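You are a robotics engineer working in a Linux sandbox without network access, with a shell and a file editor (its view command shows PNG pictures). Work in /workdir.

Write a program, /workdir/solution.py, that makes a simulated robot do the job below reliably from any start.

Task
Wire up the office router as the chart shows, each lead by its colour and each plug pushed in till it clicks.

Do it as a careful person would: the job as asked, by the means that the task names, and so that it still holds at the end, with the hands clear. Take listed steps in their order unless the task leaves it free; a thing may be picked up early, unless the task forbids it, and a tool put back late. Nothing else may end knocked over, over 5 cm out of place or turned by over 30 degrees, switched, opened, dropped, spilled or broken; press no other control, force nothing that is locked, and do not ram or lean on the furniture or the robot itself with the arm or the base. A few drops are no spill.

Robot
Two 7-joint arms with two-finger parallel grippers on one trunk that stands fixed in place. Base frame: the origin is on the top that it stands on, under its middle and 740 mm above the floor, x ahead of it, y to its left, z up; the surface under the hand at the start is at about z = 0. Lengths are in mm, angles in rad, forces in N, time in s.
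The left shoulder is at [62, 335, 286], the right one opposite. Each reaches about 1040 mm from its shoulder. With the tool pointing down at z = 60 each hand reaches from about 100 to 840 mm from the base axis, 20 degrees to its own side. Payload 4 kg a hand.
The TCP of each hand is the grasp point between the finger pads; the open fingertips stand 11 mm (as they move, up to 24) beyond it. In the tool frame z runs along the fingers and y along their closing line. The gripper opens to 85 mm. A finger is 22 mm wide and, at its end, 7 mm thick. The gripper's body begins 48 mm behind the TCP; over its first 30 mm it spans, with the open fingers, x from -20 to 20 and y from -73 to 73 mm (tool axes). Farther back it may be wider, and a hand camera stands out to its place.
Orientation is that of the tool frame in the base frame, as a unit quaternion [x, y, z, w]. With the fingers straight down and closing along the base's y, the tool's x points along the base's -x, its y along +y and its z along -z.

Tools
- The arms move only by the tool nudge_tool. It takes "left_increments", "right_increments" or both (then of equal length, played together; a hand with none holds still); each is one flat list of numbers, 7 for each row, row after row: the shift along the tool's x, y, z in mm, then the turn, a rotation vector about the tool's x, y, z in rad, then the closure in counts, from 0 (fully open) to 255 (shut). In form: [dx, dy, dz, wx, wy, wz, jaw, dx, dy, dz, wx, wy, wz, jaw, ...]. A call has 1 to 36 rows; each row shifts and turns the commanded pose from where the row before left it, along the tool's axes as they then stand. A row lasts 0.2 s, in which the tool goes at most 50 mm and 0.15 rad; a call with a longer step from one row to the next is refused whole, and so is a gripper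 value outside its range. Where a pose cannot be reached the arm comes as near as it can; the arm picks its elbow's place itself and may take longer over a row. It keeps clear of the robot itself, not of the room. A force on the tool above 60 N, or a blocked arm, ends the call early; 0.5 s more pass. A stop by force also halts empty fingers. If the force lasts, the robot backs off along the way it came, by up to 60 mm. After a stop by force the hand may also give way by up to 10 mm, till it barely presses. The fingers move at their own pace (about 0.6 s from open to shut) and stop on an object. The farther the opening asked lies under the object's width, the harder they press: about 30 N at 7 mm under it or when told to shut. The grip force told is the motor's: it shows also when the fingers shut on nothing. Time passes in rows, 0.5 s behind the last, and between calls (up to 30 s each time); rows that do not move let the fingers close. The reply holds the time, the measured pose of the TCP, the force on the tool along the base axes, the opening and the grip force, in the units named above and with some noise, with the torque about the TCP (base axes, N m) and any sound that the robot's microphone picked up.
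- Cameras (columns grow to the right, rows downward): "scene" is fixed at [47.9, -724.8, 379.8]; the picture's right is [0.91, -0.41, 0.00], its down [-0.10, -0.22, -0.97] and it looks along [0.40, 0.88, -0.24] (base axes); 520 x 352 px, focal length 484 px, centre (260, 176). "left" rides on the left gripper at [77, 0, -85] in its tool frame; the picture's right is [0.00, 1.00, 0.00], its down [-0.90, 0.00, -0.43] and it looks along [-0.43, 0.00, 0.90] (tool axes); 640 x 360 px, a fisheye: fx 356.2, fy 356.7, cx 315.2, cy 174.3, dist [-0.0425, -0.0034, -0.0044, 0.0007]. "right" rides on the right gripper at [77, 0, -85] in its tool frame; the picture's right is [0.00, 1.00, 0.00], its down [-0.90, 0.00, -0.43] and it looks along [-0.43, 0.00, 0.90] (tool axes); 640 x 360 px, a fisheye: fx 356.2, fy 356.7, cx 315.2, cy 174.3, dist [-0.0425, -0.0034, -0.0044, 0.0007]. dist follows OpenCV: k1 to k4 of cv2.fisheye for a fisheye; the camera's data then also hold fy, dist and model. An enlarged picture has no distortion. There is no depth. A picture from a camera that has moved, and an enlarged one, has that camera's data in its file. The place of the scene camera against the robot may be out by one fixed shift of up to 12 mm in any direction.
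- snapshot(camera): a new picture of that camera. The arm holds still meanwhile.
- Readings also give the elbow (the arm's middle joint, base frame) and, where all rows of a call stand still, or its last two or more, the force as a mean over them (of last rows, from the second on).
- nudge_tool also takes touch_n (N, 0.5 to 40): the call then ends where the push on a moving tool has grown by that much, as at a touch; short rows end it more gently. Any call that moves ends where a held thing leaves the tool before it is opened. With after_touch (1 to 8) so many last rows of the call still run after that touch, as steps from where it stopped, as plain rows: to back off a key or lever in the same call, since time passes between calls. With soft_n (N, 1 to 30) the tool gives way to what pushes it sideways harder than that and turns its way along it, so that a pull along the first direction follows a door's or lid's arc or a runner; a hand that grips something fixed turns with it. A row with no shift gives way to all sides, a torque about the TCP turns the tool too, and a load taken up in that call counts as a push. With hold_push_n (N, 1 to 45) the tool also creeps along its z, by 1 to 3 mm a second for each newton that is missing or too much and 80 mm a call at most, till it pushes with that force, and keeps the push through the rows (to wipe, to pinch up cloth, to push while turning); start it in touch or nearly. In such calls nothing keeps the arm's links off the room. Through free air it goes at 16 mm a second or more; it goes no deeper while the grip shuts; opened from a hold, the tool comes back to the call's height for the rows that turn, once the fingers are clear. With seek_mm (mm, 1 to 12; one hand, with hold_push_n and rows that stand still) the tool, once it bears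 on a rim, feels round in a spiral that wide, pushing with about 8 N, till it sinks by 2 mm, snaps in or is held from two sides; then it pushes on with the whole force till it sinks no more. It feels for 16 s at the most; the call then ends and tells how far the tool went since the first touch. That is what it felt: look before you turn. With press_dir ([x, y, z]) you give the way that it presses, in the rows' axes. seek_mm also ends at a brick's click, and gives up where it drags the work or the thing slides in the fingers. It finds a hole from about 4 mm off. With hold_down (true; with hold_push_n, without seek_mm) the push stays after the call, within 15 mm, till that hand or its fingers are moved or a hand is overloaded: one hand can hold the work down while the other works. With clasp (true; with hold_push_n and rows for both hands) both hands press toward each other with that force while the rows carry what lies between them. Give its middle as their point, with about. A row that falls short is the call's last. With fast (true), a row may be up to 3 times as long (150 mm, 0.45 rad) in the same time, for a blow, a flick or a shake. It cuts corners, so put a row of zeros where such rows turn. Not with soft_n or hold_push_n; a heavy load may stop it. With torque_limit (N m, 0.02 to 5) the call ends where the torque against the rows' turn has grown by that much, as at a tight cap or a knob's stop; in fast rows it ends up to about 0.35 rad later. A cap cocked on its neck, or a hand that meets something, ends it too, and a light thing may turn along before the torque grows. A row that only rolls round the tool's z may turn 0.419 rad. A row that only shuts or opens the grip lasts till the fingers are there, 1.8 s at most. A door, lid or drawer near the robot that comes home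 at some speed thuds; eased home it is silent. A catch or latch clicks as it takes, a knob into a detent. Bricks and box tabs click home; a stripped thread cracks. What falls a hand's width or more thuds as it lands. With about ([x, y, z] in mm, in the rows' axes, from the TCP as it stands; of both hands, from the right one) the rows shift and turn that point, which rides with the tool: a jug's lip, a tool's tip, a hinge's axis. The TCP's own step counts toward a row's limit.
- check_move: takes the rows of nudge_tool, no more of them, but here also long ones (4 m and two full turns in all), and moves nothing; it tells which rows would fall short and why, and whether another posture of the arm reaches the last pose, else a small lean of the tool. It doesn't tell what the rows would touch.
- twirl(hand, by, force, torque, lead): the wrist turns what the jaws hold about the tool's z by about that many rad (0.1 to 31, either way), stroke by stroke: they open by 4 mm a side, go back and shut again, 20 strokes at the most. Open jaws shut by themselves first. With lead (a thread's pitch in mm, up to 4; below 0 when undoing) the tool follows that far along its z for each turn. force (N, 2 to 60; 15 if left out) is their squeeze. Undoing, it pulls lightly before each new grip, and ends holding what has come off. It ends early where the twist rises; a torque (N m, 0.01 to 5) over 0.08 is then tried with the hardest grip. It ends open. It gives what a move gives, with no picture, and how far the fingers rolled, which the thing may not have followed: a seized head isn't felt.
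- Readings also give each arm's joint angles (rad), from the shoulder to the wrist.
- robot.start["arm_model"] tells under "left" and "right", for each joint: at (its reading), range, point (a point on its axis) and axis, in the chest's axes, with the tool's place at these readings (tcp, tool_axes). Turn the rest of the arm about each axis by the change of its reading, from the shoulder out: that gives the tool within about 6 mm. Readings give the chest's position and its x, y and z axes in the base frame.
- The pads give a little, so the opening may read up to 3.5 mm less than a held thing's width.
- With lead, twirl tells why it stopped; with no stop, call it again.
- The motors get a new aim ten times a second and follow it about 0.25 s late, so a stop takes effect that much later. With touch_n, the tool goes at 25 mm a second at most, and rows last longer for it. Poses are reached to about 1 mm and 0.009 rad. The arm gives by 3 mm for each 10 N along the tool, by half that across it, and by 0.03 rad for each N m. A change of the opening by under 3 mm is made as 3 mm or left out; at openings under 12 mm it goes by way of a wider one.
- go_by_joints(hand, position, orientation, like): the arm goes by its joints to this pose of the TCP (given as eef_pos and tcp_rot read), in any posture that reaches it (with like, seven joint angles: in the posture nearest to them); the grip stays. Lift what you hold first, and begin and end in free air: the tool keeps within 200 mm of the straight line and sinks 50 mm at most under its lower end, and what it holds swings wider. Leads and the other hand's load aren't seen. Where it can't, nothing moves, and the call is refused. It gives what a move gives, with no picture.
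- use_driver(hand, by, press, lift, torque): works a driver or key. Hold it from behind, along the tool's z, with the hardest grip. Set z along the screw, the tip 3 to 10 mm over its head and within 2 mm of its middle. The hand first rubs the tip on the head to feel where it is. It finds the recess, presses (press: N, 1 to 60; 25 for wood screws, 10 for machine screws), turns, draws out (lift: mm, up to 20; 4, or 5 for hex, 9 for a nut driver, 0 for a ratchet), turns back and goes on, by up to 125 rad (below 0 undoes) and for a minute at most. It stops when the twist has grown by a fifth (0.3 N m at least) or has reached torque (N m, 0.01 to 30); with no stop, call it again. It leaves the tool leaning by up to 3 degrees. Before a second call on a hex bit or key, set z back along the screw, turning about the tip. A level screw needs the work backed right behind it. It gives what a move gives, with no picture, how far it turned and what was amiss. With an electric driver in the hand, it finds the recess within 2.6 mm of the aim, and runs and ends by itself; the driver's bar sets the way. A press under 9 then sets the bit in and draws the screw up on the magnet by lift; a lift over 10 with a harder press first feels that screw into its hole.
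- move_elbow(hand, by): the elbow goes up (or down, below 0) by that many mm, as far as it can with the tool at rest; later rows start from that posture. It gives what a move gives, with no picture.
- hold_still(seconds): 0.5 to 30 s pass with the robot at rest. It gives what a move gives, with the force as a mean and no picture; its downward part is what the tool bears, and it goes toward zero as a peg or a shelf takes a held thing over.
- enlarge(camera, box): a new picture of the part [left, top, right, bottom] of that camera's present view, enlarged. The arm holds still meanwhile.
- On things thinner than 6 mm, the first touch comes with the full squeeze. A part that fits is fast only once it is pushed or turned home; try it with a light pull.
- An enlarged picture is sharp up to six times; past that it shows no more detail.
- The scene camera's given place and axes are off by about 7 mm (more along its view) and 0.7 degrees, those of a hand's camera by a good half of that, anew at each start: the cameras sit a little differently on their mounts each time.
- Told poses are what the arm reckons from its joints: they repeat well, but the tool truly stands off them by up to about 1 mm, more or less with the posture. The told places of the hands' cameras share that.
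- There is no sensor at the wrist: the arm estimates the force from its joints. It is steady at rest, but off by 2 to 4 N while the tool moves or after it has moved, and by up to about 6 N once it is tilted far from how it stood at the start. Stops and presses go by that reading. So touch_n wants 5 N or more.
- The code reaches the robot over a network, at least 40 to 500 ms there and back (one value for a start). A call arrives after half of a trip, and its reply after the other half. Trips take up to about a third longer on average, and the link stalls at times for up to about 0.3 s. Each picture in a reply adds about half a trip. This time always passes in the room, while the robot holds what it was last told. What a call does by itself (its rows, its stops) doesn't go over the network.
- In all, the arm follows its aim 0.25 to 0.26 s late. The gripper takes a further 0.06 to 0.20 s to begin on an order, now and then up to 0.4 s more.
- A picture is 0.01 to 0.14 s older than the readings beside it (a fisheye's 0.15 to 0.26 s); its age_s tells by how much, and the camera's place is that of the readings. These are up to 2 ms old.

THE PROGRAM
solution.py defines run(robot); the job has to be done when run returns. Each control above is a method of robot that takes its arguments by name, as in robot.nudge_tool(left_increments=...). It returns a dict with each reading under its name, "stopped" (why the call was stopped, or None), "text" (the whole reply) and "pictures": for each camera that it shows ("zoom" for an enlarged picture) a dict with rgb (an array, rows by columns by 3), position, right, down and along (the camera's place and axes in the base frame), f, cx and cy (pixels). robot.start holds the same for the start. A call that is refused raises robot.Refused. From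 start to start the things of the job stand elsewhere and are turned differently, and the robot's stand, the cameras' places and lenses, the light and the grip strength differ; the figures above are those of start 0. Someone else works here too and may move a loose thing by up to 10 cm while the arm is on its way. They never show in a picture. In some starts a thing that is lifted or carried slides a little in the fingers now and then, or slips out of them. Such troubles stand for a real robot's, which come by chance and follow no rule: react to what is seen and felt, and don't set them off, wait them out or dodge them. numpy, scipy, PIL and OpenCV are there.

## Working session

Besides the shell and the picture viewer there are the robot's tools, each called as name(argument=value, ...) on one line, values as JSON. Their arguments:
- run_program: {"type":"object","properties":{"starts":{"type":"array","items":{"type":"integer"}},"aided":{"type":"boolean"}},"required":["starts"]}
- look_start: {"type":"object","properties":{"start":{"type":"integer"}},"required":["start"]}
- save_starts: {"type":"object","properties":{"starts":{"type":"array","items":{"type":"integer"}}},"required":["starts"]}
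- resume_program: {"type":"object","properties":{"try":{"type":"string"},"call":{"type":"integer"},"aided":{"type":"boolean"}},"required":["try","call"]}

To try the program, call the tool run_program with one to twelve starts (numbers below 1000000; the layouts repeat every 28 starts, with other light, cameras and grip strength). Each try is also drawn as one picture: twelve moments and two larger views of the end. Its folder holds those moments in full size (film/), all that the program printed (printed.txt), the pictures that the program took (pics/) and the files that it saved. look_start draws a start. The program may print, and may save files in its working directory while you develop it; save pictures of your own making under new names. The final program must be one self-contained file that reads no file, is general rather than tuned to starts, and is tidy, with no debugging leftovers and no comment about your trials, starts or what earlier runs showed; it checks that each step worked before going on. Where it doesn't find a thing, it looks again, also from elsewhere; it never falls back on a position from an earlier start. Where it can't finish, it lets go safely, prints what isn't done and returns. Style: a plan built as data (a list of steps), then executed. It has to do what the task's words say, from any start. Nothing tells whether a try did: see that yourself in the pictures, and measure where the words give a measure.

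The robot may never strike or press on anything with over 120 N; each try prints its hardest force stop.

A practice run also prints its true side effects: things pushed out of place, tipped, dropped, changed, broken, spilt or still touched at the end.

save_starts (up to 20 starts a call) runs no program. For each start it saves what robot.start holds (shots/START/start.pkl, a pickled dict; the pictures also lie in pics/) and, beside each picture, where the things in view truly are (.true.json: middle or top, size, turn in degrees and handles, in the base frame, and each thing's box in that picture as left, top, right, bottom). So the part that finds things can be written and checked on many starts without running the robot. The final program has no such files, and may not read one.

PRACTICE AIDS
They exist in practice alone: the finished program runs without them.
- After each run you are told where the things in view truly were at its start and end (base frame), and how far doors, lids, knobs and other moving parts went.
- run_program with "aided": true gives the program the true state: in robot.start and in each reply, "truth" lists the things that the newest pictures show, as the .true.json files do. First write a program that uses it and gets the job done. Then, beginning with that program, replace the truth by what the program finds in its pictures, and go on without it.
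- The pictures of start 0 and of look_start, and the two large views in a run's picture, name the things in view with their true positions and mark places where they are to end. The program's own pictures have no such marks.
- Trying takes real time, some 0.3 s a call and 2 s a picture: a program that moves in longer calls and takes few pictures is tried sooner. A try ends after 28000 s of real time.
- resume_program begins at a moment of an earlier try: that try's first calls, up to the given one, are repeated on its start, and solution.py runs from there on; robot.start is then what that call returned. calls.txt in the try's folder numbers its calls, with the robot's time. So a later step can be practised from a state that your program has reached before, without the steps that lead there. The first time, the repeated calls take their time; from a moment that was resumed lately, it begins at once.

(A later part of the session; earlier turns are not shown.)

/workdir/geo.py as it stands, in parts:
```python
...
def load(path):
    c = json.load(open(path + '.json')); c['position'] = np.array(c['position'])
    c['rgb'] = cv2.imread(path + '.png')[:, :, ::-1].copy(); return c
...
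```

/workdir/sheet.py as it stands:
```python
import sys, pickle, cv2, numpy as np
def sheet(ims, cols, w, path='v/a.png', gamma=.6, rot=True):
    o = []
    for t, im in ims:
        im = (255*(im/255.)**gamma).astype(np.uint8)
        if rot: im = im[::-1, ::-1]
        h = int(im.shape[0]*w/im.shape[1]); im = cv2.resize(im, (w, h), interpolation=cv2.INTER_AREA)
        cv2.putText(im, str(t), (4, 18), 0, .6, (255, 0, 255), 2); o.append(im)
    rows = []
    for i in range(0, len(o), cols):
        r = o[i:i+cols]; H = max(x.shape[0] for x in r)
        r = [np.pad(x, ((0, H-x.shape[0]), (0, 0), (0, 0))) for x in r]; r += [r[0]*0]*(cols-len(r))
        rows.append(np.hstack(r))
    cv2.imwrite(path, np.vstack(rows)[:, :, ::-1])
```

run_program(starts=[1,2,3,5,8,10,14,15,21,24,26,27], aided=true)

```text
start 1: the program ran to its end; ended at 64 s after 50 calls; force stops 0; side effects: none; picture: runs/010_start1/film.png
truly, at the start (base frame, mm): black lead middle [259.0, 7.0, 3.0]; black plug middle [329.0, 114.0, 7.0], turned -59.0 degrees; black plug middle [386.0, 19.0, 7.0], turned -59.0 degrees; yellow lead middle [286.0, 271.0, 3.0]; yellow plug middle [414.0, 294.0, 7.0], turned -105.0 degrees; yellow plug middle [386.0, 188.0, 7.0], turned -105.0 degrees; blue lead middle [158.0, -173.0, 3.0]; blue plug middle [284.0, -142.0, 7.0], turned -102.0 degrees; blue plug middle [262.0, -250.0, 7.0], turned -102.0 degrees; red lead middle [277.0, -90.0, 5.0]; red plug middle [398.0, -40.0, 7.0], turned -96.0 degrees; red plug middle [386.0, -150.0, 7.0], turned -96.0 degrees; chart middle [670.0, 155.0, 170.0], turned -91.0 degrees
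truly, at the end (base frame, mm): black lead middle [259.0, 7.0, 3.0]; black plug middle [329.0, 114.0, 7.0], turned -59.0 degrees; black plug middle [386.0, 19.0, 7.0], turned -59.0 degrees; yellow lead middle [286.0, 271.0, 3.0]; yellow plug middle [414.0, 294.0, 7.0], turned -105.0 degrees; yellow plug middle [386.0, 188.0, 7.0], turned -105.0 degrees; blue lead middle [158.0, -173.0, 3.0]; blue plug middle [284.0, -142.0, 7.0], turned -102.0 degrees; blue plug middle [262.0, -250.0, 7.0], turned -102.0 degrees; red lead middle [277.0, -90.0, 5.0]; red plug middle [398.0, -40.0, 7.0], turned -96.0 degrees; red plug middle [386.0, -150.0, 7.0], turned -96.0 degrees; three keycap middle [286.0, -556.0, 6.0], turned -79.0 degrees
left [-1.5 -1.1  3.7 -0.  -0.2 -0.1] 0.8148148148148148
{'OUTLET': (np.float64(0.8797316551208496), array([443.6, 219.6,  -0. ])), 'ROUTER': (np.float64(0.7874698638916016), array([443.9,  19.5,  -0. ])), 'WI-FI': (np.float64(0.8553870916366577), array([ 443.4, -169.4,    0. ])), 'PHONE': (np.float64(0.8360181450843811), array([ 443.3, -318.8,    0. ]))}
{'stopped': None, 'text': 'left hand would fall short: row 3 (row 3: joint 4 at its end (1 is at the shoulder); short by 65.0 mm and 1.187 rad; no clear posture reaches the last pose from here; it does with the tool turned by [-0.349, 0.367, -0.105] rad about the base axes)', 'left hand would fall short': 'row 3 (row 3: joint 4 at its end (1 is at the shoulder); short by 65.0 mm and 1.187 rad; no clear posture reaches the last pose from here; it does with the tool turned by [-0.349, 0.367, -0.105] rad about the base axes)', 'pictures': {}}
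{'stopped': None, 'text': 'every row is in reach', 'every row is in reach': '', 'pictures': {}}
right [-4.3 -1.1 -1.6  0.2 -0.1 -0. ] 0.8888888888888888

start 2: the program ran to its end; ended at 68 s after 50 calls; force stops 0; side effects: none; picture: runs/010_start2/film.png
truly, at the start (base frame, mm): black lead middle [259.0, 24.0, 3.0]; black plug middle [361.0, 101.0, 7.0], turned -83.0 degrees; black plug middle [383.0, -7.0, 7.0], turned -79.0 degrees; yellow lead middle [215.0, 241.0, 3.0]; yellow plug middle [344.0, 229.0, 7.0], turned -121.0 degrees; yellow plug middle [288.0, 134.0, 7.0], turned -121.0 degrees; blue lead middle [170.0, -142.0, 3.0]; blue plug middle [297.0, -114.0, 7.0], turned -103.0 degrees; blue plug middle [273.0, -221.0, 7.0], turned -103.0 degrees; red lead middle [233.0, 13.0, 4.0]; red plug middle [362.0, 41.0, 7.0], turned -101.0 degrees; red plug middle [334.0, -62.0, 7.0], turned -100.0 degrees; chart middle [672.0, 135.0, 170.0], turned -88.0 degrees
truly, at the end (base frame, mm): black lead middle [259.0, 24.0, 3.0]; black plug middle [361.0, 101.0, 7.0], turned -83.0 degrees; black plug middle [383.0, -7.0, 7.0], turned -79.0 degrees; yellow lead middle [215.0, 241.0, 3.0]; yellow plug middle [344.0, 229.0, 7.0], turned -121.0 degrees; yellow plug middle [288.0, 134.0, 7.0], turned -121.0 degrees; blue lead middle [170.0, -142.0, 3.0]; blue plug middle [297.0, -114.0, 7.0], turned -103.0 degrees; blue plug middle [273.0, -221.0, 7.0], turned -103.0 degrees; red lead middle [233.0, 13.0, 4.0]; red plug middle [362.0, 41.0, 7.0], turned -101.0 degrees; red plug middle [334.0, -62.0, 7.0], turned -100.0 degrees
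left [ 5.  -0.6  5.1  0.2 -0.   0.1] 0.8518518518518519
{'OUTLET': (np.float64(0.8727811574935913), array([444. , 219.1,  -0. ])), 'ROUTER': (np.float64(0.7667524218559265), array([444.1,  19.8,   0. ])), 'WI-FI': (np.float64(0.8450720310211182), array([ 443.4, -170. ,    0. ])), 'PHONE': (np.float64(0.7998175024986267), array([ 443.5, -320.1,    0. ]))}
{'stopped': None, 'text': 'left hand would fall short: row 3 (row 3: joint 4 at its end (1 is at the shoulder); short by 65.0 mm and 1.187 rad; no clear posture reaches the last pose from here; it does with the tool turned by [-0.349, 0.367, -0.105] rad about the base axes)', 'left hand would fall short': 'row 3 (row 3: joint 4 at its end (1 is at the shoulder); short by 65.0 mm and 1.187 rad; no clear posture reaches the last pose from here; it does with the tool turned by [-0.349, 0.367, -0.105] rad about the base axes)', 'pictures': {}}
{'stopped': None, 'text': 'every row is in reach', 'every row is in reach': '', 'pictures': {}}
right [-0.6 -3.6 -0.4 -0.2  0.2 -0.5] 0.8425925925925926

start 3: the program ran to its end; ended at 73 s after 50 calls; force stops 0; side effects: none; picture: runs/010_start3/film.png
truly, at the start (base frame, mm): black lead middle [253.0, 76.0, 3.0]; black plug middle [380.0, 95.0, 7.0], turned -107.0 degrees; black plug middle [347.0, -10.0, 7.0], turned -107.0 degrees; yellow lead middle [157.0, 51.0, 3.0]; yellow plug middle [241.0, 151.0, 7.0], turned -66.0 degrees; yellow plug middle [287.0, 51.0, 7.0], turned -65.0 degrees; blue lead middle [135.0, -158.0, 3.0]; blue plug middle [262.0, -133.0, 7.0], turned -104.0 degrees; blue plug middle [236.0, -240.0, 7.0], turned -104.0 degrees; red lead middle [274.0, -173.0, 3.0]; red plug middle [385.0, -105.0, 7.0], turned -84.0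 degrees; red plug middle [397.0, -215.0, 7.0], turned -84.0 degrees; chart middle [655.0, 113.0, 170.0], turned -88.0 degrees
truly, at the end (base frame, mm): black lead middle [253.0, 76.0, 3.0]; black plug middle [380.0, 95.0, 7.0], turned -107.0 degrees; black plug middle [347.0, -10.0, 7.0], turned -107.0 degrees; yellow lead middle [157.0, 51.0, 3.0]; yellow plug middle [241.0, 151.0, 7.0], turned -66.0 degrees; yellow plug middle [287.0, 51.0, 7.0], turned -65.0 degrees; blue lead middle [135.0, -158.0, 3.0]; blue plug middle [262.0, -133.0, 7.0], turned -104.0 degrees; blue plug middle [236.0, -240.0, 7.0], turned -104.0 degrees; red lead middle [274.0, -173.0, 3.0]; red plug middle [385.0, -105.0, 7.0], turned -84.0 degrees; red plug middle [397.0, -215.0, 7.0], turned -84.0 degrees
left [-3.6  1.8 -3.6 -0.1 -0.3  0.1] 0.8888888888888888
{'OUTLET': (np.float64(0.8857576251029968), array([444. , 219.4,   0. ])), 'ROUTER': (np.float64(0.84059077501297), array([444. ,  19.8,   0. ])), 'WI-FI': (np.float64(0.8613801002502441), array([ 444.2, -169.6,    0. ])), 'PHONE': (np.float64(0.8488200306892395), array([ 444.7, -319.8,    0. ]))}
{'stopped': None, 'text': 'left hand would fall short: row 3 (row 3: joint 4 at its end (1 is at the shoulder); short by 65.0 mm and 1.187 rad; no clear posture reaches the last pose from here; it does with the tool turned by [-0.349, 0.367, -0.105] rad about the base axes)', 'left hand would fall short': 'row 3 (row 3: joint 4 at its end (1 is at the shoulder); short by 65.0 mm and 1.187 rad; no clear posture reaches the last pose from here; it does with the tool turned by [-0.349, 0.367, -0.105] rad about the base axes)', 'pictures': {}}
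{'stopped': None, 'text': 'every row is in reach', 'every row is in reach': '', 'pictures': {}}
right [ 2.   1.2 -3.2 -0.2  0.3  0.1] 0.8796296296296297

start 5: the program ran to its end; ended at 66 s after 50 calls; force stops 0; side effects: none; picture: runs/010_start5/film.png
truly, at the start (base frame, mm): black lead middle [252.0, 75.0, 4.0]; black plug middle [373.0, 108.0, 7.0], turned -101.0 degrees; black plug middle [359.0, 2.0, 7.0], turned -101.0 degrees; yellow lead middle [285.0, 45.0, 3.0]; yellow plug middle [354.0, 156.0, 7.0], turned -58.0 degrees; yellow plug middle [414.0, 63.0, 7.0], turned -57.0 degrees; blue lead middle [240.0, -153.0, 3.0]; blue plug middle [362.0, -114.0, 7.0], turned -99.0 degrees; blue plug middle [351.0, -224.0, 7.0], turned -97.0 degrees; red lead middle [221.0, -43.0, 5.0]; red plug middle [351.0, -52.0, 7.0], turned -120.0 degrees; red plug middle [296.0, -147.0, 7.0], turned -118.0 degrees; chart middle [662.0, 153.0, 170.0], turned -86.0 degrees
truly, at the end (base frame, mm): black lead middle [252.0, 75.0, 4.0]; black plug middle [373.0, 108.0, 7.0], turned -101.0 degrees; black plug middle [359.0, 2.0, 7.0], turned -101.0 degrees; yellow lead middle [285.0, 45.0, 3.0]; yellow plug middle [354.0, 156.0, 7.0], turned -58.0 degrees; yellow plug middle [414.0, 63.0, 7.0], turned -57.0 degrees; blue lead middle [240.0, -153.0, 3.0]; blue plug middle [362.0, -114.0, 7.0], turned -99.0 degrees; blue plug middle [351.0, -224.0, 7.0], turned -97.0 degrees; red lead middle [221.0, -43.0, 5.0]; red plug middle [351.0, -52.0, 7.0], turned -120.0 degrees; red plug middle [296.0, -147.0, 7.0], turned -118.0 degrees
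left [-1.3 -1.4  1.6 -0.1 -0.3 -0.1] 0.8796296296296297
{'OUTLET': (np.float64(0.8869580626487732), array([444.9, 219.1,  -0. ])), 'ROUTER': (np.float64(0.8445970416069031), array([444.1,  19.7,  -0. ])), 'WI-FI': (np.float64(0.8570370078086853), array([ 445. , -170.2,    0. ])), 'PHONE': (np.float64(0.884477436542511), array([ 444.8, -320.8,   -0. ]))}
{'stopped': None, 'text': 'left hand would fall short: row 3 (row 3: joint 4 at its end (1 is at the shoulder); short by 64.0 mm and 1.152 rad; no clear posture reaches the last pose from here; it does with the tool turned by [-0.349, 0.367, -0.105] rad about the base axes)', 'left hand would fall short': 'row 3 (row 3: joint 4 at its end (1 is at the shoulder); short by 64.0 mm and 1.152 rad; no clear posture reaches the last pose from here; it does with the tool turned by [-0.349, 0.367, -0.105] rad about the base axes)', 'pictures': {}}
{'stopped': None, 'text': 'every row is in reach', 'every row is in reach': '', 'pictures': {}}
right [-3.4 -1.6 -1.1  0.1 -0.  -0.1] 0.8981481481481481

start 8: the program ran to its end; ended at 70 s after 50 calls; force stops 0; side effects: none; picture: runs/010_start8/film.png
truly, at the start (base frame, mm): black lead middle [268.0, -72.0, 4.0]; black plug middle [383.0, -15.0, 7.0], turned -93.0 degrees; black plug middle [385.0, -125.0, 7.0], turned -89.0 degrees; yellow lead middle [281.0, 242.0, 3.0]; yellow plug middle [403.0, 284.0, 7.0], turned -96.0 degrees; yellow plug middle [391.0, 175.0, 7.0], turned -96.0 degrees; blue lead middle [197.0, -142.0, 3.0]; blue plug middle [309.0, -78.0, 7.0], turned -86.0 degrees; blue plug middle [319.0, -188.0, 7.0], turned -86.0 degrees; red lead middle [269.0, -108.0, 5.0]; red plug middle [385.0, -50.0, 7.0], turned -88.0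 degrees; red plug middle [387.0, -160.0, 7.0], turned -88.0 degrees; chart middle [659.0, 86.0, 170.0], turned -90.0 degrees; volume knob middle [395.0, -556.0, 8.0], turned 0.0 degrees; divide keycap middle [338.0, -556.0, 6.0], turned -81.0 degrees; three keycap middle [286.0, -556.0, 6.0], turned -79.0 degrees
truly, at the end (base frame, mm): black lead middle [268.0, -72.0, 4.0]; black plug middle [383.0, -15.0, 7.0], turned -93.0 degrees; black plug middle [385.0, -125.0, 7.0], turned -89.0 degrees; yellow lead middle [281.0, 242.0, 3.0]; yellow plug middle [403.0, 284.0, 7.0], turned -96.0 degrees; yellow plug middle [391.0, 175.0, 7.0], turned -96.0 degrees; blue lead middle [197.0, -142.0, 3.0]; blue plug middle [309.0, -78.0, 7.0], turned -86.0 degrees; blue plug middle [319.0, -188.0, 7.0], turned -86.0 degrees; red lead middle [269.0, -108.0, 5.0]; red plug middle [385.0, -50.0, 7.0], turned -88.0 degrees; red plug middle [387.0, -160.0, 7.0], turned -88.0 degrees; three keycap middle [286.0, -556.0, 6.0], turned -79.0 degrees
left [-3.6  1.7 -2.6  0.1 -0.4 -0.2] 0.8703703703703703
{'OUTLET': (np.float64(0.9019160866737366), array([443.8, 219.5,   0. ])), 'ROUTER': (np.float64(0.8299292922019958), array([443.7,  19.2,   0. ])), 'WI-FI': (np.float64(0.8445285558700562), array([ 443.9, -170. ,    0. ])), 'PHONE': (np.float64(0.859352707862854), array([ 444.3, -319.9,    0. ]))}
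{'stopped': None, 'text': 'left hand would fall short: row 3 (row 3: joint 4 at its end (1 is at the shoulder); short by 64.0 mm and 1.152 rad; no clear posture reaches the last pose from here; it does with the tool turned by [-0.349, 0.367, -0.105] rad about the base axes)', 'left hand would fall short': 'row 3 (row 3: joint 4 at its end (1 is at the shoulder); short by 64.0 mm and 1.152 rad; no clear posture reaches the last pose from here; it does with the tool turned by [-0.349, 0.367, -0.105] rad about the base axes)', 'pictures': {}}
{'stopped': None, 'text': 'every row is in reach', 'every row is in reach': '', 'pictures': {}}
right [-0.3 -1.8 -0.6  0.  -0.6  0.3] 0.8796296296296297
   stop right [ 385.  -319.9  110. ] [ 385.3 -290.7  110.4] [ 1.2  0.7 -0.6] None ['right hand out of reach, approached as far as the arm can: row 4 (row 4: joint 3, 7 at its end (1 is at the shoulder); short by 29.0 mm and 0.017 rad)']

start 10: the program ran to its end; ended at 63 s after 50 calls; force stops 0; side effects: none; picture: runs/010_start10/film.png
truly, at the start (base frame, mm): black lead middle [272.0, 125.0, 3.0]; black plug middle [390.0, 172.0, 7.0], turned -93.0 degrees; black plug middle [384.0, 67.0, 7.0], turned -95.0 degrees; yellow lead middle [183.0, 42.0, 3.0]; yellow plug middle [261.0, 146.0, 7.0], turned -62.0 degrees; yellow plug middle [313.0, 44.0, 7.0], turned -65.0 degrees; blue lead middle [267.0, -130.0, 5.0]; blue plug middle [398.0, -93.0, 7.0], turned -96.0 degrees; blue plug middle [367.0, -206.0, 7.0], turned -100.0 degrees; red lead middle [239.0, -131.0, 3.0]; red plug middle [332.0, -43.0, 7.0], turned -71.0 degrees; red plug middle [370.0, -144.0, 7.0], turned -78.0 degrees; chart middle [651.0, 83.0, 170.0], turned -87.0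 degrees; volume knob middle [395.0, -556.0, 8.0], turned 0.0 degrees; divide keycap middle [338.0, -556.0, 6.0], turned -81.0 degrees; three keycap middle [286.0, -556.0, 6.0], turned -79.0 degrees
truly, at the end (base frame, mm): black lead middle [272.0, 125.0, 3.0]; black plug middle [390.0, 172.0, 7.0], turned -93.0 degrees; black plug middle [384.0, 67.0, 7.0], turned -95.0 degrees; yellow lead middle [183.0, 42.0, 3.0]; yellow plug middle [261.0, 146.0, 7.0], turned -62.0 degrees; yellow plug middle [313.0, 44.0, 7.0], turned -65.0 degrees; blue lead middle [267.0, -130.0, 5.0]; blue plug middle [398.0, -93.0, 7.0], turned -96.0 degrees; blue plug middle [367.0, -206.0, 7.0], turned -100.0 degrees; red lead middle [239.0, -131.0, 3.0]; red plug middle [332.0, -43.0, 7.0], turned -71.0 degrees; red plug middle [370.0, -144.0, 7.0], turned -78.0 degrees
left [-1.   0.6  0.1  0.5 -0.   0.1] 0.8796296296296297
{'OUTLET': (np.float64(0.8924588561058044), array([445.3, 219.4,  -0. ])), 'ROUTER': (np.float64(0.8174720406532288), array([445.1,  19. ,  -0. ])), 'WI-FI': (np.float64(0.8572672605514526), array([ 444.7, -170.2,    0. ])), 'PHONE': (np.float64(0.8428255319595337), array([ 444.8, -320.5,   -0. ]))}
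{'stopped': None, 'text': 'left hand would fall short: row 3 (row 3: joint 4 at its end (1 is at the shoulder); short by 64.0 mm and 1.152 rad; no clear posture reaches the last pose from here; it does with the tool turned by [-0.349, 0.367, -0.105] rad about the base axes)', 'left hand would fall short': 'row 3 (row 3: joint 4 at its end (1 is at the shoulder); short by 64.0 mm and 1.152 rad; no clear posture reaches the last pose from here; it does with the tool turned by [-0.349, 0.367, -0.105] rad about the base axes)', 'pictures': {}}
{'stopped': None, 'text': 'every row is in reach', 'every row is in reach': '', 'pictures': {}}
right [-3.5  1.6  3.3 -0.2  0.2  0.3] 0.8703703703703703
   stop right [ 385.  -320.5  110. ] [ 385.  -290.9  110.6] [ 1.3  0.8 -1.4] None ['right hand out of reach, approached as far as the arm can: row 4 (row 4: joint 3, 7 at its end (1 is at the shoulder); short by 29.0 mm and 0.017 rad)']

start 14: the program ran to its end; ended at 63 s after 50 calls; force stops 0; side effects: none; picture: runs/010_start14/film.png
truly, at the start (base frame, mm): black lead middle [301.0, 5.0, 3.0]; black plug middle [419.0, 54.0, 7.0], turned -93.0 degrees; black plug middle [414.0, -56.0, 7.0], turned -93.0 degrees; yellow lead middle [166.0, 165.0, 3.0]; yellow plug middle [293.0, 192.0, 7.0], turned -103.0 degrees; yellow plug middle [268.0, 84.0, 7.0], turned -103.0 degrees; blue lead middle [256.0, -77.0, 5.0]; blue plug middle [382.0, -104.0, 7.0], turned -127.0 degrees; blue plug middle [316.0, -193.0, 7.0], turned -126.0 degrees; red lead middle [193.0, -9.0, 5.0]; red plug middle [316.0, 31.0, 7.0], turned -97.0 degrees; red plug middle [303.0, -78.0, 7.0], turned -98.0 degrees; chart middle [673.0, 3.0, 170.0], turned -88.0 degrees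; volume knob middle [395.0, -556.0, 8.0], turned 0.0 degrees
truly, at the end (base frame, mm): black lead middle [301.0, 5.0, 3.0]; black plug middle [419.0, 54.0, 7.0], turned -93.0 degrees; black plug middle [414.0, -56.0, 7.0], turned -93.0 degrees; yellow lead middle [166.0, 165.0, 3.0]; yellow plug middle [293.0, 192.0, 7.0], turned -103.0 degrees; yellow plug middle [268.0, 84.0, 7.0], turned -103.0 degrees; blue lead middle [256.0, -77.0, 5.0]; blue plug middle [382.0, -104.0, 7.0], turned -127.0 degrees; blue plug middle [316.0, -193.0, 7.0], turned -126.0 degrees; red lead middle [193.0, -9.0, 5.0]; red plug middle [316.0, 31.0, 7.0], turned -97.0 degrees; red plug middle [303.0, -78.0, 7.0], turned -98.0 degrees
left [-0.1  0.1  1.   0.1 -0.4  0. ] 0.8425925925925926
{'OUTLET': (np.float64(0.8821667432785034), array([444.6, 219.7,  -0. ])), 'ROUTER': (np.float64(0.7867664694786072), array([444.6,  20.5,   0. ])), 'WI-FI': (np.float64(0.8466713428497314), array([ 444.9, -169.4,    0. ])), 'PHONE': (np.float64(0.8404097557067871), array([ 445.3, -319.6,    0. ]))}
{'stopped': None, 'text': 'left hand would fall short: row 3 (row 3: joint 4 at its end (1 is at the shoulder); short by 65.0 mm and 1.187 rad; no clear posture reaches the last pose from here; it does with the tool turned by [-0.349, 0.367, -0.105] rad about the base axes)', 'left hand would fall short': 'row 3 (row 3: joint 4 at its end (1 is at the shoulder); short by 65.0 mm and 1.187 rad; no clear posture reaches the last pose from here; it does with the tool turned by [-0.349, 0.367, -0.105] rad about the base axes)', 'pictures': {}}
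{'stopped': None, 'text': 'every row is in reach', 'every row is in reach': '', 'pictures': {}}
right [ 1.8 -2.5 -9.2  0.1 -0.1 -0.2] 0.8333333333333334
   stop right [ 385.  -319.6  110. ] [ 384.8 -290.7  110.3] [ 1.9  3.  -0.4] None ['right hand out of reach, approached as far as the arm can: row 4 (row 4: joint 3, 7 at its end (1 is at the shoulder); short by 28.0 mm and 0.017 rad)']

start 15: the program ran to its end; ended at 71 s after 50 calls; force stops 0; side effects: none; picture: runs/010_start15/film.png
truly, at the start (base frame, mm): black lead middle [221.0, 13.0, 3.0]; black plug middle [298.0, 103.0, 7.0], turned -78.0 degrees; black plug middle [359.0, 3.0, 7.0], turned -69.0 degrees; yellow lead middle [290.0, 146.0, 3.0]; yellow plug middle [419.0, 159.0, 7.0], turned -109.0 degrees; yellow plug middle [383.0, 55.0, 7.0], turned -109.0 degrees; blue lead middle [226.0, -182.0, 3.0]; blue plug middle [342.0, -125.0, 7.0], turned -89.0 degrees; blue plug middle [344.0, -235.0, 7.0], turned -89.0 degrees; red lead middle [174.0, 0.0, 4.0]; red plug middle [284.0, 65.0, 7.0], turned -88.0 degrees; red plug middle [298.0, -45.0, 7.0], turned -81.0 degrees; chart middle [661.0, 122.0, 170.0], turned -87.0 degrees
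truly, at the end (base frame, mm): black lead middle [221.0, 13.0, 3.0]; black plug middle [298.0, 103.0, 7.0], turned -78.0 degrees; black plug middle [359.0, 3.0, 7.0], turned -69.0 degrees; yellow lead middle [290.0, 146.0, 3.0]; yellow plug middle [419.0, 159.0, 7.0], turned -109.0 degrees; yellow plug middle [383.0, 55.0, 7.0], turned -109.0 degrees; blue lead middle [226.0, -182.0, 3.0]; blue plug middle [342.0, -125.0, 7.0], turned -89.0 degrees; blue plug middle [344.0, -235.0, 7.0], turned -89.0 degrees; red lead middle [174.0, 0.0, 4.0]; red plug middle [284.0, 65.0, 7.0], turned -88.0 degrees; red plug middle [298.0, -45.0, 7.0], turned -81.0 degrees
left [ 1.9  2.1 11.5 -0.4  0.1  0.3] 0.8611111111111112
{'OUTLET': (np.float64(0.8957733511924744), array([443.7, 219.6,   0. ])), 'ROUTER': (np.float64(0.8429006934165955), array([444.2,  19.6,  -0. ])), 'WI-FI': (np.float64(0.8574780821800232), array([ 443.9, -169.5,    0. ])), 'PHONE': (np.float64(0.8730747103691101), array([ 443.9, -319.6,    0. ]))}
{'stopped': None, 'text': 'left hand would fall short: row 3 (row 3: joint 4 at its end (1 is at the shoulder); short by 65.0 mm and 1.169 rad; no clear posture reaches the last pose from here; it does with the tool turned by [-0.349, 0.367, -0.105] rad about the base axes)', 'left hand would fall short': 'row 3 (row 3: joint 4 at its end (1 is at the shoulder); short by 65.0 mm and 1.169 rad; no clear posture reaches the last pose from here; it does with the tool turned by [-0.349, 0.367, -0.105] rad about the base axes)', 'pictures': {}}
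{'stopped': None, 'text': 'every row is in reach', 'every row is in reach': '', 'pictures': {}}
right [ 2.2  0.1  4.2 -0.2  0.   0.1] 0.8703703703703703

start 21: the program ran to its end; ended at 76 s after 50 calls; force stops 0; side effects: none; picture: runs/010_start21/film.png
truly, at the start (base frame, mm): black lead middle [263.0, 60.0, 4.0]; black plug middle [377.0, 110.0, 7.0], turned -92.0 degrees; black plug middle [381.0, 1.0, 7.0], turned -93.0 degrees; yellow lead middle [158.0, 32.0, 4.0]; yellow plug middle [247.0, 135.0, 7.0], turned -59.0 degrees; yellow plug middle [284.0, 24.0, 7.0], turned -68.0 degrees; blue lead middle [269.0, -192.0, 3.0]; blue plug middle [369.0, -110.0, 7.0], turned -76.0 degrees; blue plug middle [397.0, -216.0, 7.0], turned -76.0 degrees; red lead middle [256.0, 22.0, 3.0]; red plug middle [386.0, 48.0, 7.0], turned -104.0 degrees; red plug middle [354.0, -58.0, 7.0], turned -100.0 degrees; chart middle [656.0, 113.0, 170.0], turned -90.0 degrees; volume knob middle [395.0, -556.0, 8.0], turned 0.0 degrees
truly, at the end (base frame, mm): black lead middle [263.0, 60.0, 4.0]; black plug middle [377.0, 110.0, 7.0], turned -92.0 degrees; black plug middle [381.0, 1.0, 7.0], turned -93.0 degrees; yellow lead middle [158.0, 32.0, 4.0]; yellow plug middle [247.0, 135.0, 7.0], turned -59.0 degrees; yellow plug middle [284.0, 24.0, 7.0], turned -68.0 degrees; blue lead middle [269.0, -192.0, 3.0]; blue plug middle [369.0, -110.0, 7.0], turned -76.0 degrees; blue plug middle [397.0, -216.0, 7.0], turned -76.0 degrees; red lead middle [256.0, 22.0, 3.0]; red plug middle [386.0, 48.0, 7.0], turned -104.0 degrees; red plug middle [354.0, -58.0, 7.0], turned -100.0 degrees
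left [-0.4  0.1 -3.3  0.3 -0.3 -0.3] 0.8425925925925926
{'OUTLET': (np.float64(0.8975504040718079), array([444.1, 219.6,  -0. ])), 'ROUTER': (np.float64(0.848212718963623), array([444.4,  19.5,  -0. ])), 'WI-FI': (np.float64(0.8546425104141235), array([ 443.9, -169.8,    0. ])), 'PHONE': (np.float64(0.8758976459503174), array([ 444. , -319.6,    0. ]))}
{'stopped': None, 'text': 'left hand would fall short: row 3 (row 3: joint 4 at its end (1 is at the shoulder); short by 65.0 mm and 1.169 rad; no clear posture reaches the last pose from here; it does with the tool turned by [-0.349, 0.367, -0.105] rad about the base axes)', 'left hand would fall short': 'row 3 (row 3: joint 4 at its end (1 is at the shoulder); short by 65.0 mm and 1.169 rad; no clear posture reaches the last pose from here; it does with the tool turned by [-0.349, 0.367, -0.105] rad about the base axes)', 'pictures': {}}
{'stopped': None, 'text': 'every row is in reach', 'every row is in reach': '', 'pictures': {}}
right [-0.1 -8.4  4.1  0.3 -0.   0.4] 0.8148148148148148

start 24: the program ran to its end; ended at 78 s after 50 calls; force stops 0; side effects: none; picture: runs/010_start24/film.png
truly, at the start (base frame, mm): black lead middle [247.0, -2.0, 4.0]; black plug middle [376.0, 0.0, 7.0], turned -115.0 degrees; black plug middle [329.0, -99.0, 7.0], turned -115.0 degrees; yellow lead middle [184.0, 122.0, 3.0]; yellow plug middle [296.0, 187.0, 7.0], turned -85.0 degrees; yellow plug middle [305.0, 77.0, 7.0], turned -85.0 degrees; blue lead middle [254.0, -245.0, 3.0]; blue plug middle [382.0, -227.0, 7.0], turned -107.0 degrees; blue plug middle [350.0, -332.0, 7.0], turned -107.0 degrees; red lead middle [228.0, -64.0, 3.0]; red plug middle [357.0, -51.0, 7.0], turned -109.0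 degrees; red plug middle [320.0, -155.0, 7.0], turned -109.0 degrees; chart middle [656.0, 27.0, 170.0], turned -87.0 degrees
truly, at the end (base frame, mm): black lead middle [247.0, -2.0, 4.0]; black plug middle [376.0, 0.0, 7.0], turned -115.0 degrees; black plug middle [329.0, -99.0, 7.0], turned -115.0 degrees; yellow lead middle [184.0, 122.0, 3.0]; yellow plug middle [296.0, 187.0, 7.0], turned -85.0 degrees; yellow plug middle [305.0, 77.0, 7.0], turned -85.0 degrees; blue lead middle [254.0, -245.0, 3.0]; blue plug middle [382.0, -227.0, 7.0], turned -107.0 degrees; blue plug middle [350.0, -332.0, 7.0], turned -107.0 degrees; red lead middle [228.0, -64.0, 3.0]; red plug middle [357.0, -51.0, 7.0], turned -109.0 degrees; red plug middle [320.0, -155.0, 7.0], turned -109.0 degrees
left [-1.4  1.3  3.6  0.2  0.   0.2] 0.8703703703703703
{'OUTLET': (np.float64(0.8910650610923767), array([444.9, 218.5,   0. ])), 'ROUTER': (np.float64(0.8555952906608582), array([445.2,  18.7,   0. ])), 'WI-FI': (np.float64(0.8530014157295227), array([ 444.6, -170.8,    0. ])), 'PHONE': (np.float64(0.8826108574867249), array([ 445. , -321.6,   -0. ]))}
{'stopped': None, 'text': 'left hand would fall short: row 3 (row 3: joint 4 at its end (1 is at the shoulder); short by 64.0 mm and 1.152 rad; no clear posture reaches the last pose from here; it does with the tool turned by [-0.349, 0.367, -0.105] rad about the base axes)', 'left hand would fall short': 'row 3 (row 3: joint 4 at its end (1 is at the shoulder); short by 64.0 mm and 1.152 rad; no clear posture reaches the last pose from here; it does with the tool turned by [-0.349, 0.367, -0.105] rad about the base axes)', 'pictures': {}}
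{'stopped': None, 'text': 'every row is in reach', 'every row is in reach': '', 'pictures': {}}
right [ 2.2  1.8  6.8  0.2 -0.1 -0.3] 0.7870370370370371

start 26: the program ran to its end; ended at 64 s after 50 calls; force stops 0; side effects: none; picture: runs/010_start26/film.png
truly, at the start (base frame, mm): black lead middle [294.0, 133.0, 3.0]; black plug middle [417.0, 167.0, 7.0], turned -100.0 degrees; black plug middle [398.0, 58.0, 7.0], turned -100.0 degrees; yellow lead middle [298.0, 262.0, 3.0]; yellow plug middle [412.0, 324.0, 7.0], turned -87.0 degrees; yellow plug middle [419.0, 214.0, 7.0], turned -87.0 degrees; blue lead middle [240.0, -271.0, 4.0]; blue plug middle [366.0, -235.0, 7.0], turned -94.0 degrees; blue plug middle [348.0, -334.0, 7.0], turned -99.0 degrees; red lead middle [237.0, -178.0, 3.0]; red plug middle [319.0, -77.0, 7.0], turned -64.0 degrees; red plug middle [365.0, -177.0, 7.0], turned -64.0 degrees; chart middle [659.0, 118.0, 170.0], turned -88.0 degrees
truly, at the end (base frame, mm): black lead middle [294.0, 133.0, 3.0]; black plug middle [417.0, 167.0, 7.0], turned -100.0 degrees; black plug middle [398.0, 58.0, 7.0], turned -100.0 degrees; yellow lead middle [298.0, 262.0, 3.0]; yellow plug middle [412.0, 324.0, 7.0], turned -87.0 degrees; yellow plug middle [419.0, 214.0, 7.0], turned -87.0 degrees; blue lead middle [240.0, -271.0, 4.0]; blue plug middle [366.0, -235.0, 7.0], turned -94.0 degrees; blue plug middle [348.0, -334.0, 7.0], turned -99.0 degrees; red lead middle [237.0, -178.0, 3.0]; red plug middle [319.0, -77.0, 7.0], turned -64.0 degrees; red plug middle [365.0, -177.0, 7.0], turned -64.0 degrees; three keycap middle [286.0, -556.0, 6.0], turned -79.0 degrees
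left [-4.4 -3.4  1.8  0.  -0.3 -0.2] 0.8703703703703703
{'OUTLET': (np.float64(0.8378459215164185), array([444.6, 220.1,   0. ])), 'ROUTER': (np.float64(0.7917777299880981), array([445.1,  20.8,   0. ])), 'WI-FI': (np.float64(0.8502472043037415), array([ 445. , -169.2,    0. ])), 'PHONE': (np.float64(0.832996129989624), array([ 445.6, -319.3,    0. ]))}
{'stopped': None, 'text': 'left hand would fall short: row 3 (row 3: joint 4 at its end (1 is at the shoulder); short by 64.0 mm and 1.152 rad; no clear posture reaches the last pose from here; it does with the tool turned by [-0.349, 0.367, -0.105] rad about the base axes)', 'left hand would fall short': 'row 3 (row 3: joint 4 at its end (1 is at the shoulder); short by 64.0 mm and 1.152 rad; no clear posture reaches the last pose from here; it does with the tool turned by [-0.349, 0.367, -0.105] rad about the base axes)', 'pictures': {}}
{'stopped': None, 'text': 'every row is in reach', 'every row is in reach': '', 'pictures': {}}
right [ 1.1 -1.  -4.5  0.1  0.3  0.4] 0.8425925925925926

start 27: the program ran to its end; ended at 73 s after 50 calls; force stops 0; side effects: none; picture: runs/010_start27/film.png
truly, at the start (base frame, mm): black lead middle [277.0, 138.0, 3.0]; black plug middle [399.0, 177.0, 7.0], turned -98.0 degrees; black plug middle [384.0, 68.0, 7.0], turned -98.0 degrees; yellow lead middle [157.0, 124.0, 4.0]; yellow plug middle [282.0, 158.0, 7.0], turned -100.0 degrees; yellow plug middle [263.0, 50.0, 7.0], turned -100.0 degrees; blue lead middle [227.0, -263.0, 3.0]; blue plug middle [351.0, -226.0, 7.0], turned -98.0 degrees; blue plug middle [335.0, -335.0, 7.0], turned -98.0 degrees; red lead middle [260.0, -106.0, 3.0]; red plug middle [380.0, -57.0, 7.0], turned -93.0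 degrees; red plug middle [375.0, -167.0, 7.0], turned -93.0 degrees; chart middle [651.0, -22.0, 170.0], turned -90.0 degrees
truly, at the end (base frame, mm): black lead middle [277.0, 138.0, 3.0]; black plug middle [399.0, 177.0, 7.0], turned -98.0 degrees; black plug middle [384.0, 68.0, 7.0], turned -98.0 degrees; yellow lead middle [157.0, 124.0, 4.0]; yellow plug middle [282.0, 158.0, 7.0], turned -100.0 degrees; yellow plug middle [263.0, 50.0, 7.0], turned -100.0 degrees; blue lead middle [227.0, -263.0, 3.0]; blue plug middle [351.0, -226.0, 7.0], turned -98.0 degrees; blue plug middle [335.0, -335.0, 7.0], turned -98.0 degrees; red lead middle [260.0, -106.0, 3.0]; red plug middle [380.0, -57.0, 7.0], turned -93.0 degrees; red plug middle [375.0, -167.0, 7.0], turned -93.0 degrees
left [ 4.   0.5  2.6  0.1 -0.2  0.1] 0.8148148148148148
{'OUTLET': (np.float64(0.88629549741745), array([444.4, 219.3,   0. ])), 'ROUTER': (np.float64(0.8463569283485413), array([444.7,  19.4,   0. ])), 'WI-FI': (np.float64(0.8546810746192932), array([ 444.6, -169.9,    0. ])), 'PHONE': (np.float64(0.8734111785888672), array([ 444.8, -320.4,   -0. ]))}
{'stopped': None, 'text': 'left hand would fall short: row 3 (row 3: joint 4 at its end (1 is at the shoulder); short by 64.0 mm and 1.152 rad; no clear posture reaches the last pose from here; it does with the tool turned by [-0.349, 0.367, -0.105] rad about the base axes)', 'left hand would fall short': 'row 3 (row 3: joint 4 at its end (1 is at the shoulder); short by 64.0 mm and 1.152 rad; no clear posture reaches the last pose from here; it does with the tool turned by [-0.349, 0.367, -0.105] rad about the base axes)', 'pictures': {}}
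{'stopped': None, 'text': 'every row is in reach', 'every row is in reach': '', 'pictures': {}}
right [ 0.5 -5.7 -7.  -0.1 -0.   0.2] 0.8981481481481481
```

```bash
cd /workdir && python3 -c "
import pickle, numpy as np
from sheet import sheet
s=pickle.load(open('shots/0/start.pkl','rb'))
for side in 'left','right':
    m=s['arm_model'][side]
    print(side,m if side=='left' else [j['range'] for j in m['joints']] if 'joints' in m else m)
S=[]
for st in (3,8,14,26):
    K=pickle.load(open(f'runs/010_start{st}/out.pkl','rb'))
    S+=[(str(st)+k['side'],k['data']['rgb']) for i,k in enumerate(K) if k['tag']=='survey'][::-1]
sheet(S,4,480)
"
```

```text
left {'at': [0.42656, -0.01292, -0.07295, 1.61583, -0.00017, 1.53781, 2.64295], 'range': [[-3.05433, 3.05433], [-2.19911, 2.19911], [-3.05433, 3.05433], [0.03491, 2.53073], [-3.05433, 3.05433], [-2.04204, 2.04204], [-3.05433, 3.05433]], 'point': [[60.0, 330.0, -128.3], [62.2, 334.9, 0.0], [62.4, 341.8, 210.4], [56.9, 337.4, 420.8], [236.7, 232.0, 414.1], [329.5, 181.1, 410.7], [329.7, 181.0, 243.2]], 'axis': [[0.0, 0.0, -1.0], [0.4137, 0.9104, 0.0], [-0.0118, 0.0054, 0.9999], [0.4789, 0.8779, 0.0009], [0.8774, -0.4787, -0.032], [0.4789, 0.8779, 0.0007], [0.0012, 0.0002, -1.0]], 'slides': [False, False, False, False, False, False, False], 'tcp': [329.8, 181.0, 101.2], 'tool_axes': [[-1.0, 0.0009, -0.0012], [0.0009, 1.0, 0.0002], [0.0012, 0.0002, -1.0]]}
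right {'at': [0.02426, 0.36285, -0.6449, 1.49645, 0.21974, 1.35507, 2.45707], 'range': [[-3.05433, 3.05433], [-2.19911, 2.19911], [-3.05433, 3.05433], [0.03491, 2.53073], [-3.05433, 3.05433], [-2.04204, 2.04204], [-3.05433, 3.05433]], 'point': [[60.0, -330.0, -128.3], [60.1, -335.4, 0.0], [134.9, -339.9, 196.7], [205.9, -333.1, 394.8], [359.9, -199.3, 351.7], [439.9, -133.7, 329.1], [439.9, -133.5, 161.6]], 'axis': [[0.0, 0.0, 1.0], [-0.0242, 0.9997, 0.0], [-0.3548, -0.0086, -0.9349], [-0.5812, 0.7853, 0.2133], [-0.7567, -0.6179, 0.2133], [-0.6324, 0.7746, 0.0003], [-0.0004, -0.0007, 1.0]], 'slides': [False, False, False, False, False, False, False], 'tcp': [439.9, -133.4, 19.6], 'tool_axes': [[-1.0, -0.0002, -0.0004], [-0.0002, 1.0, 0.0007], [0.0004, 0.0007, -1.0]]}
```

View /workdir/v/a.png

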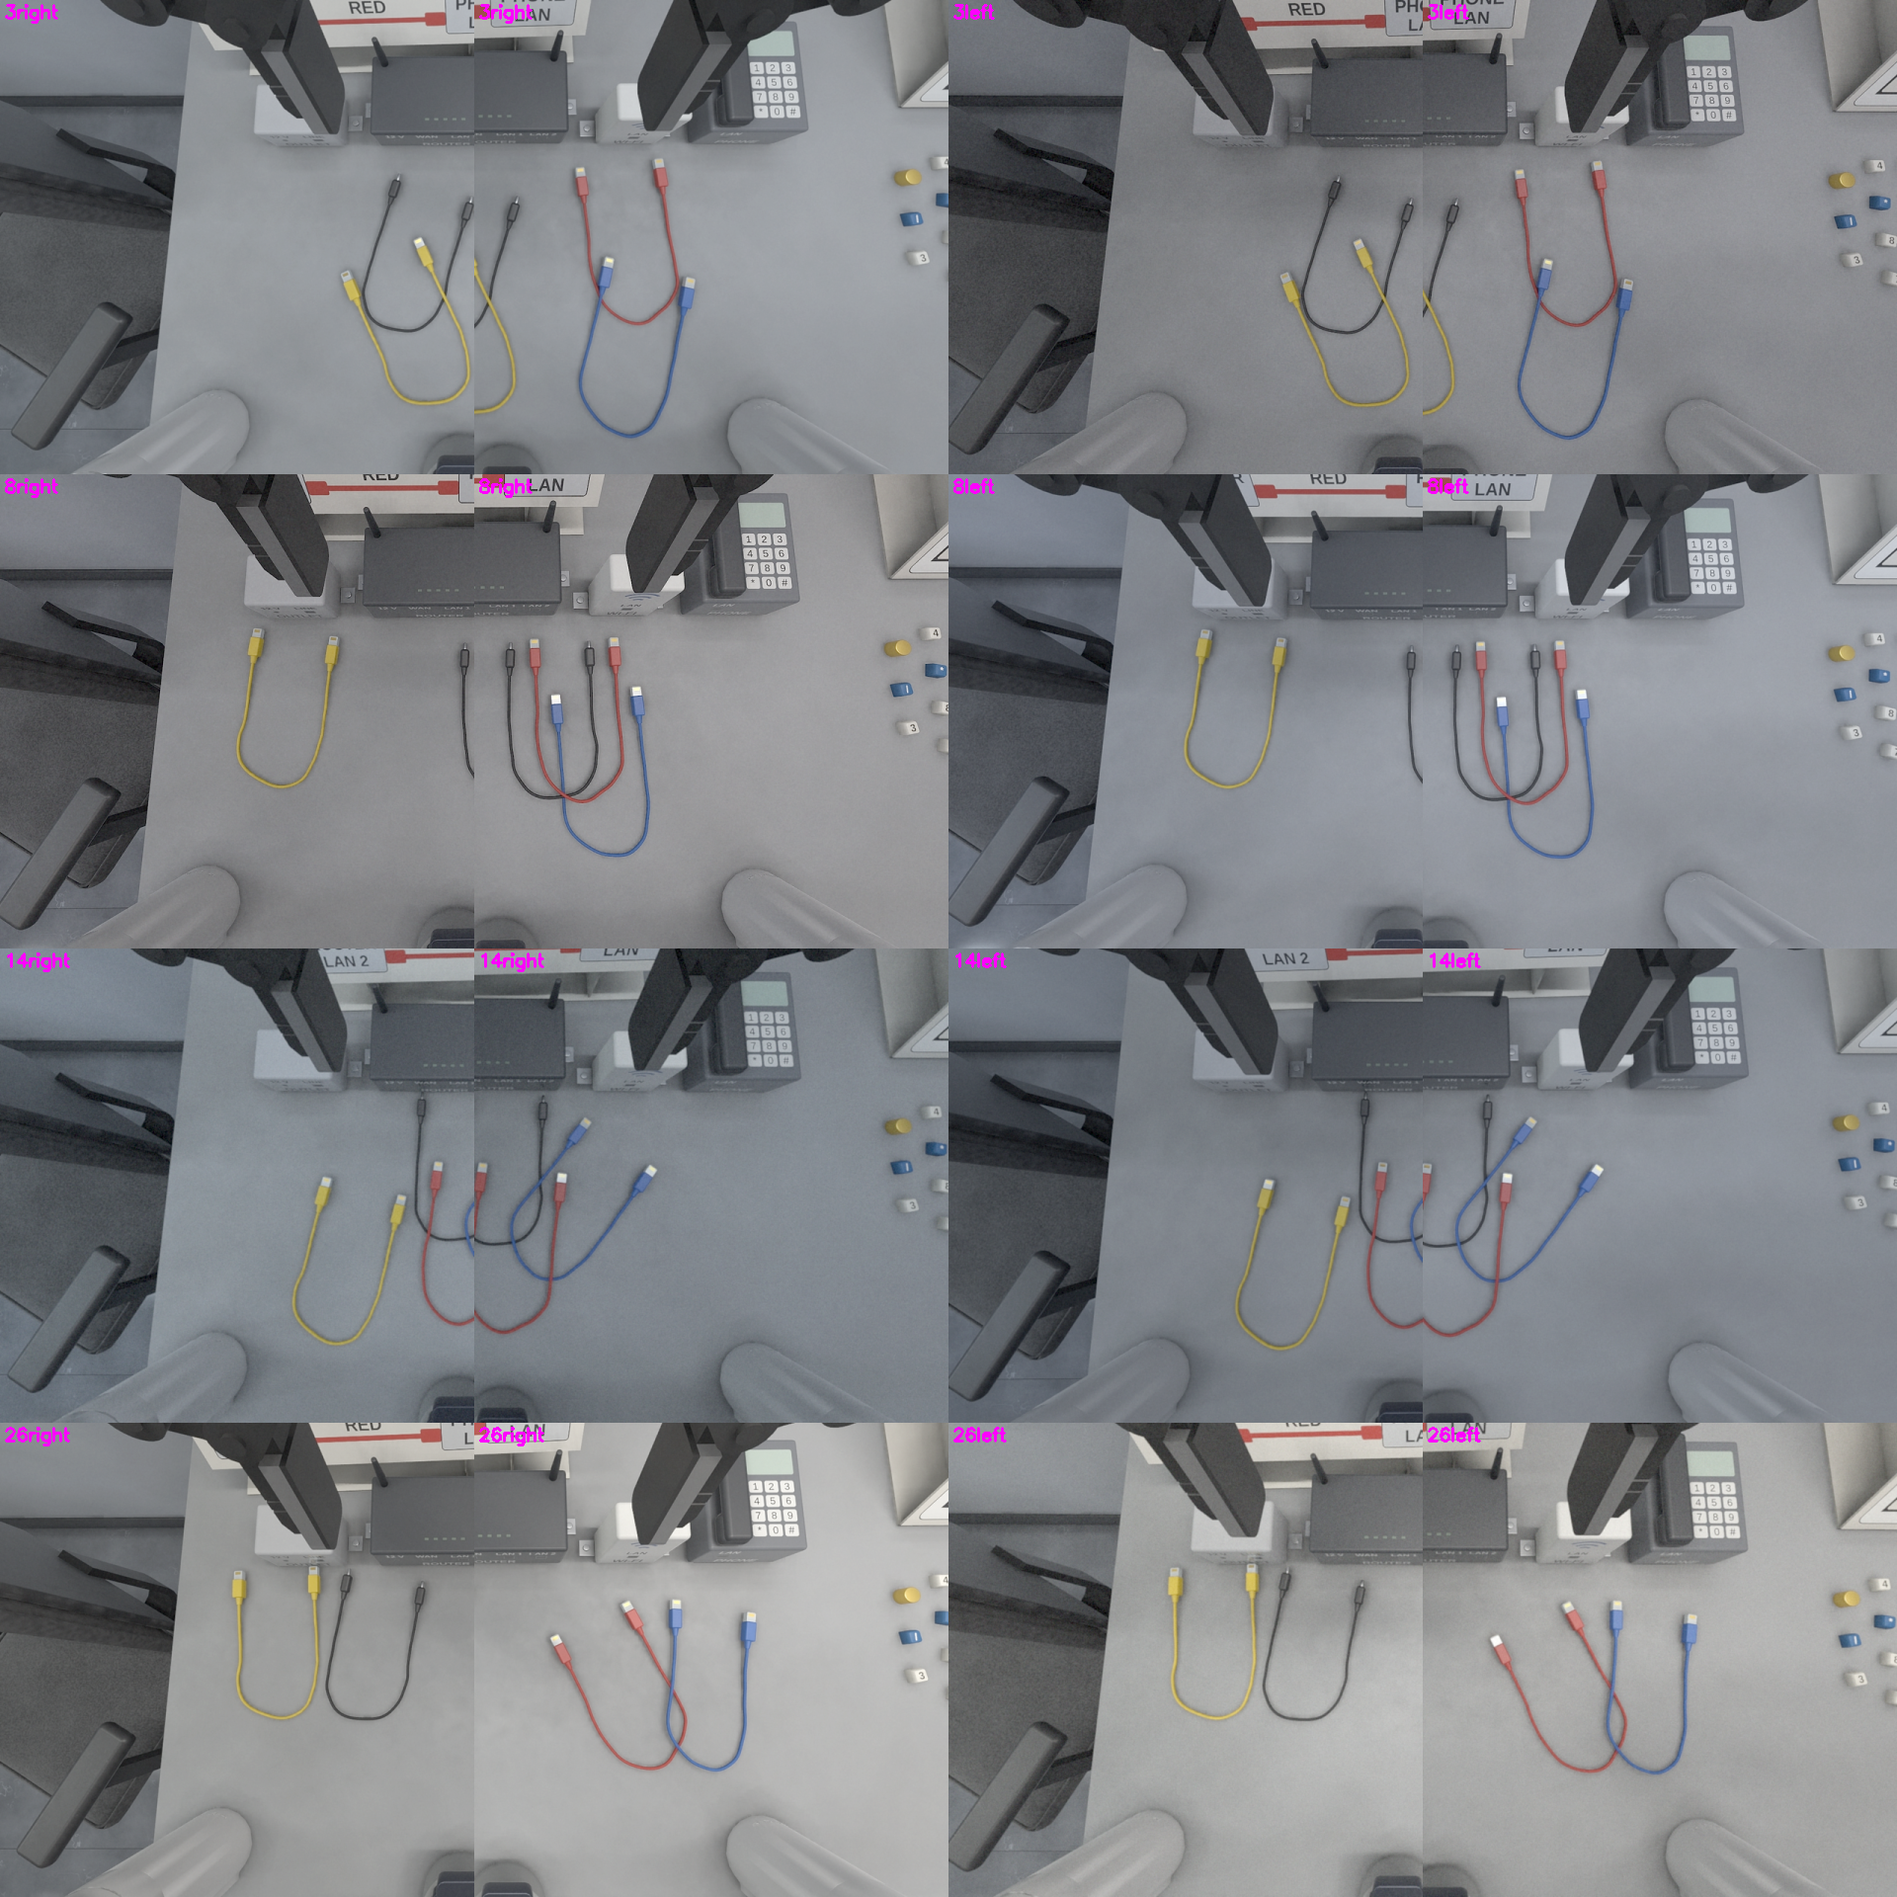

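```bash
cd /workdir && python3 -c "
import pickle, numpy as np
from sheet import sheet
S=[]
for st in (3,8,14,26,21):
    K=pickle.load(open(f'runs/010_start{st}/out.pkl','rb'))
    S+=[(str(st)+k['side'],k['data']['rgb']) for i,k in enumerate(K) if k['tag'].startswith('close')]
sheet(S,8,240,gamma=1)
"
```

```text
(no output)
```

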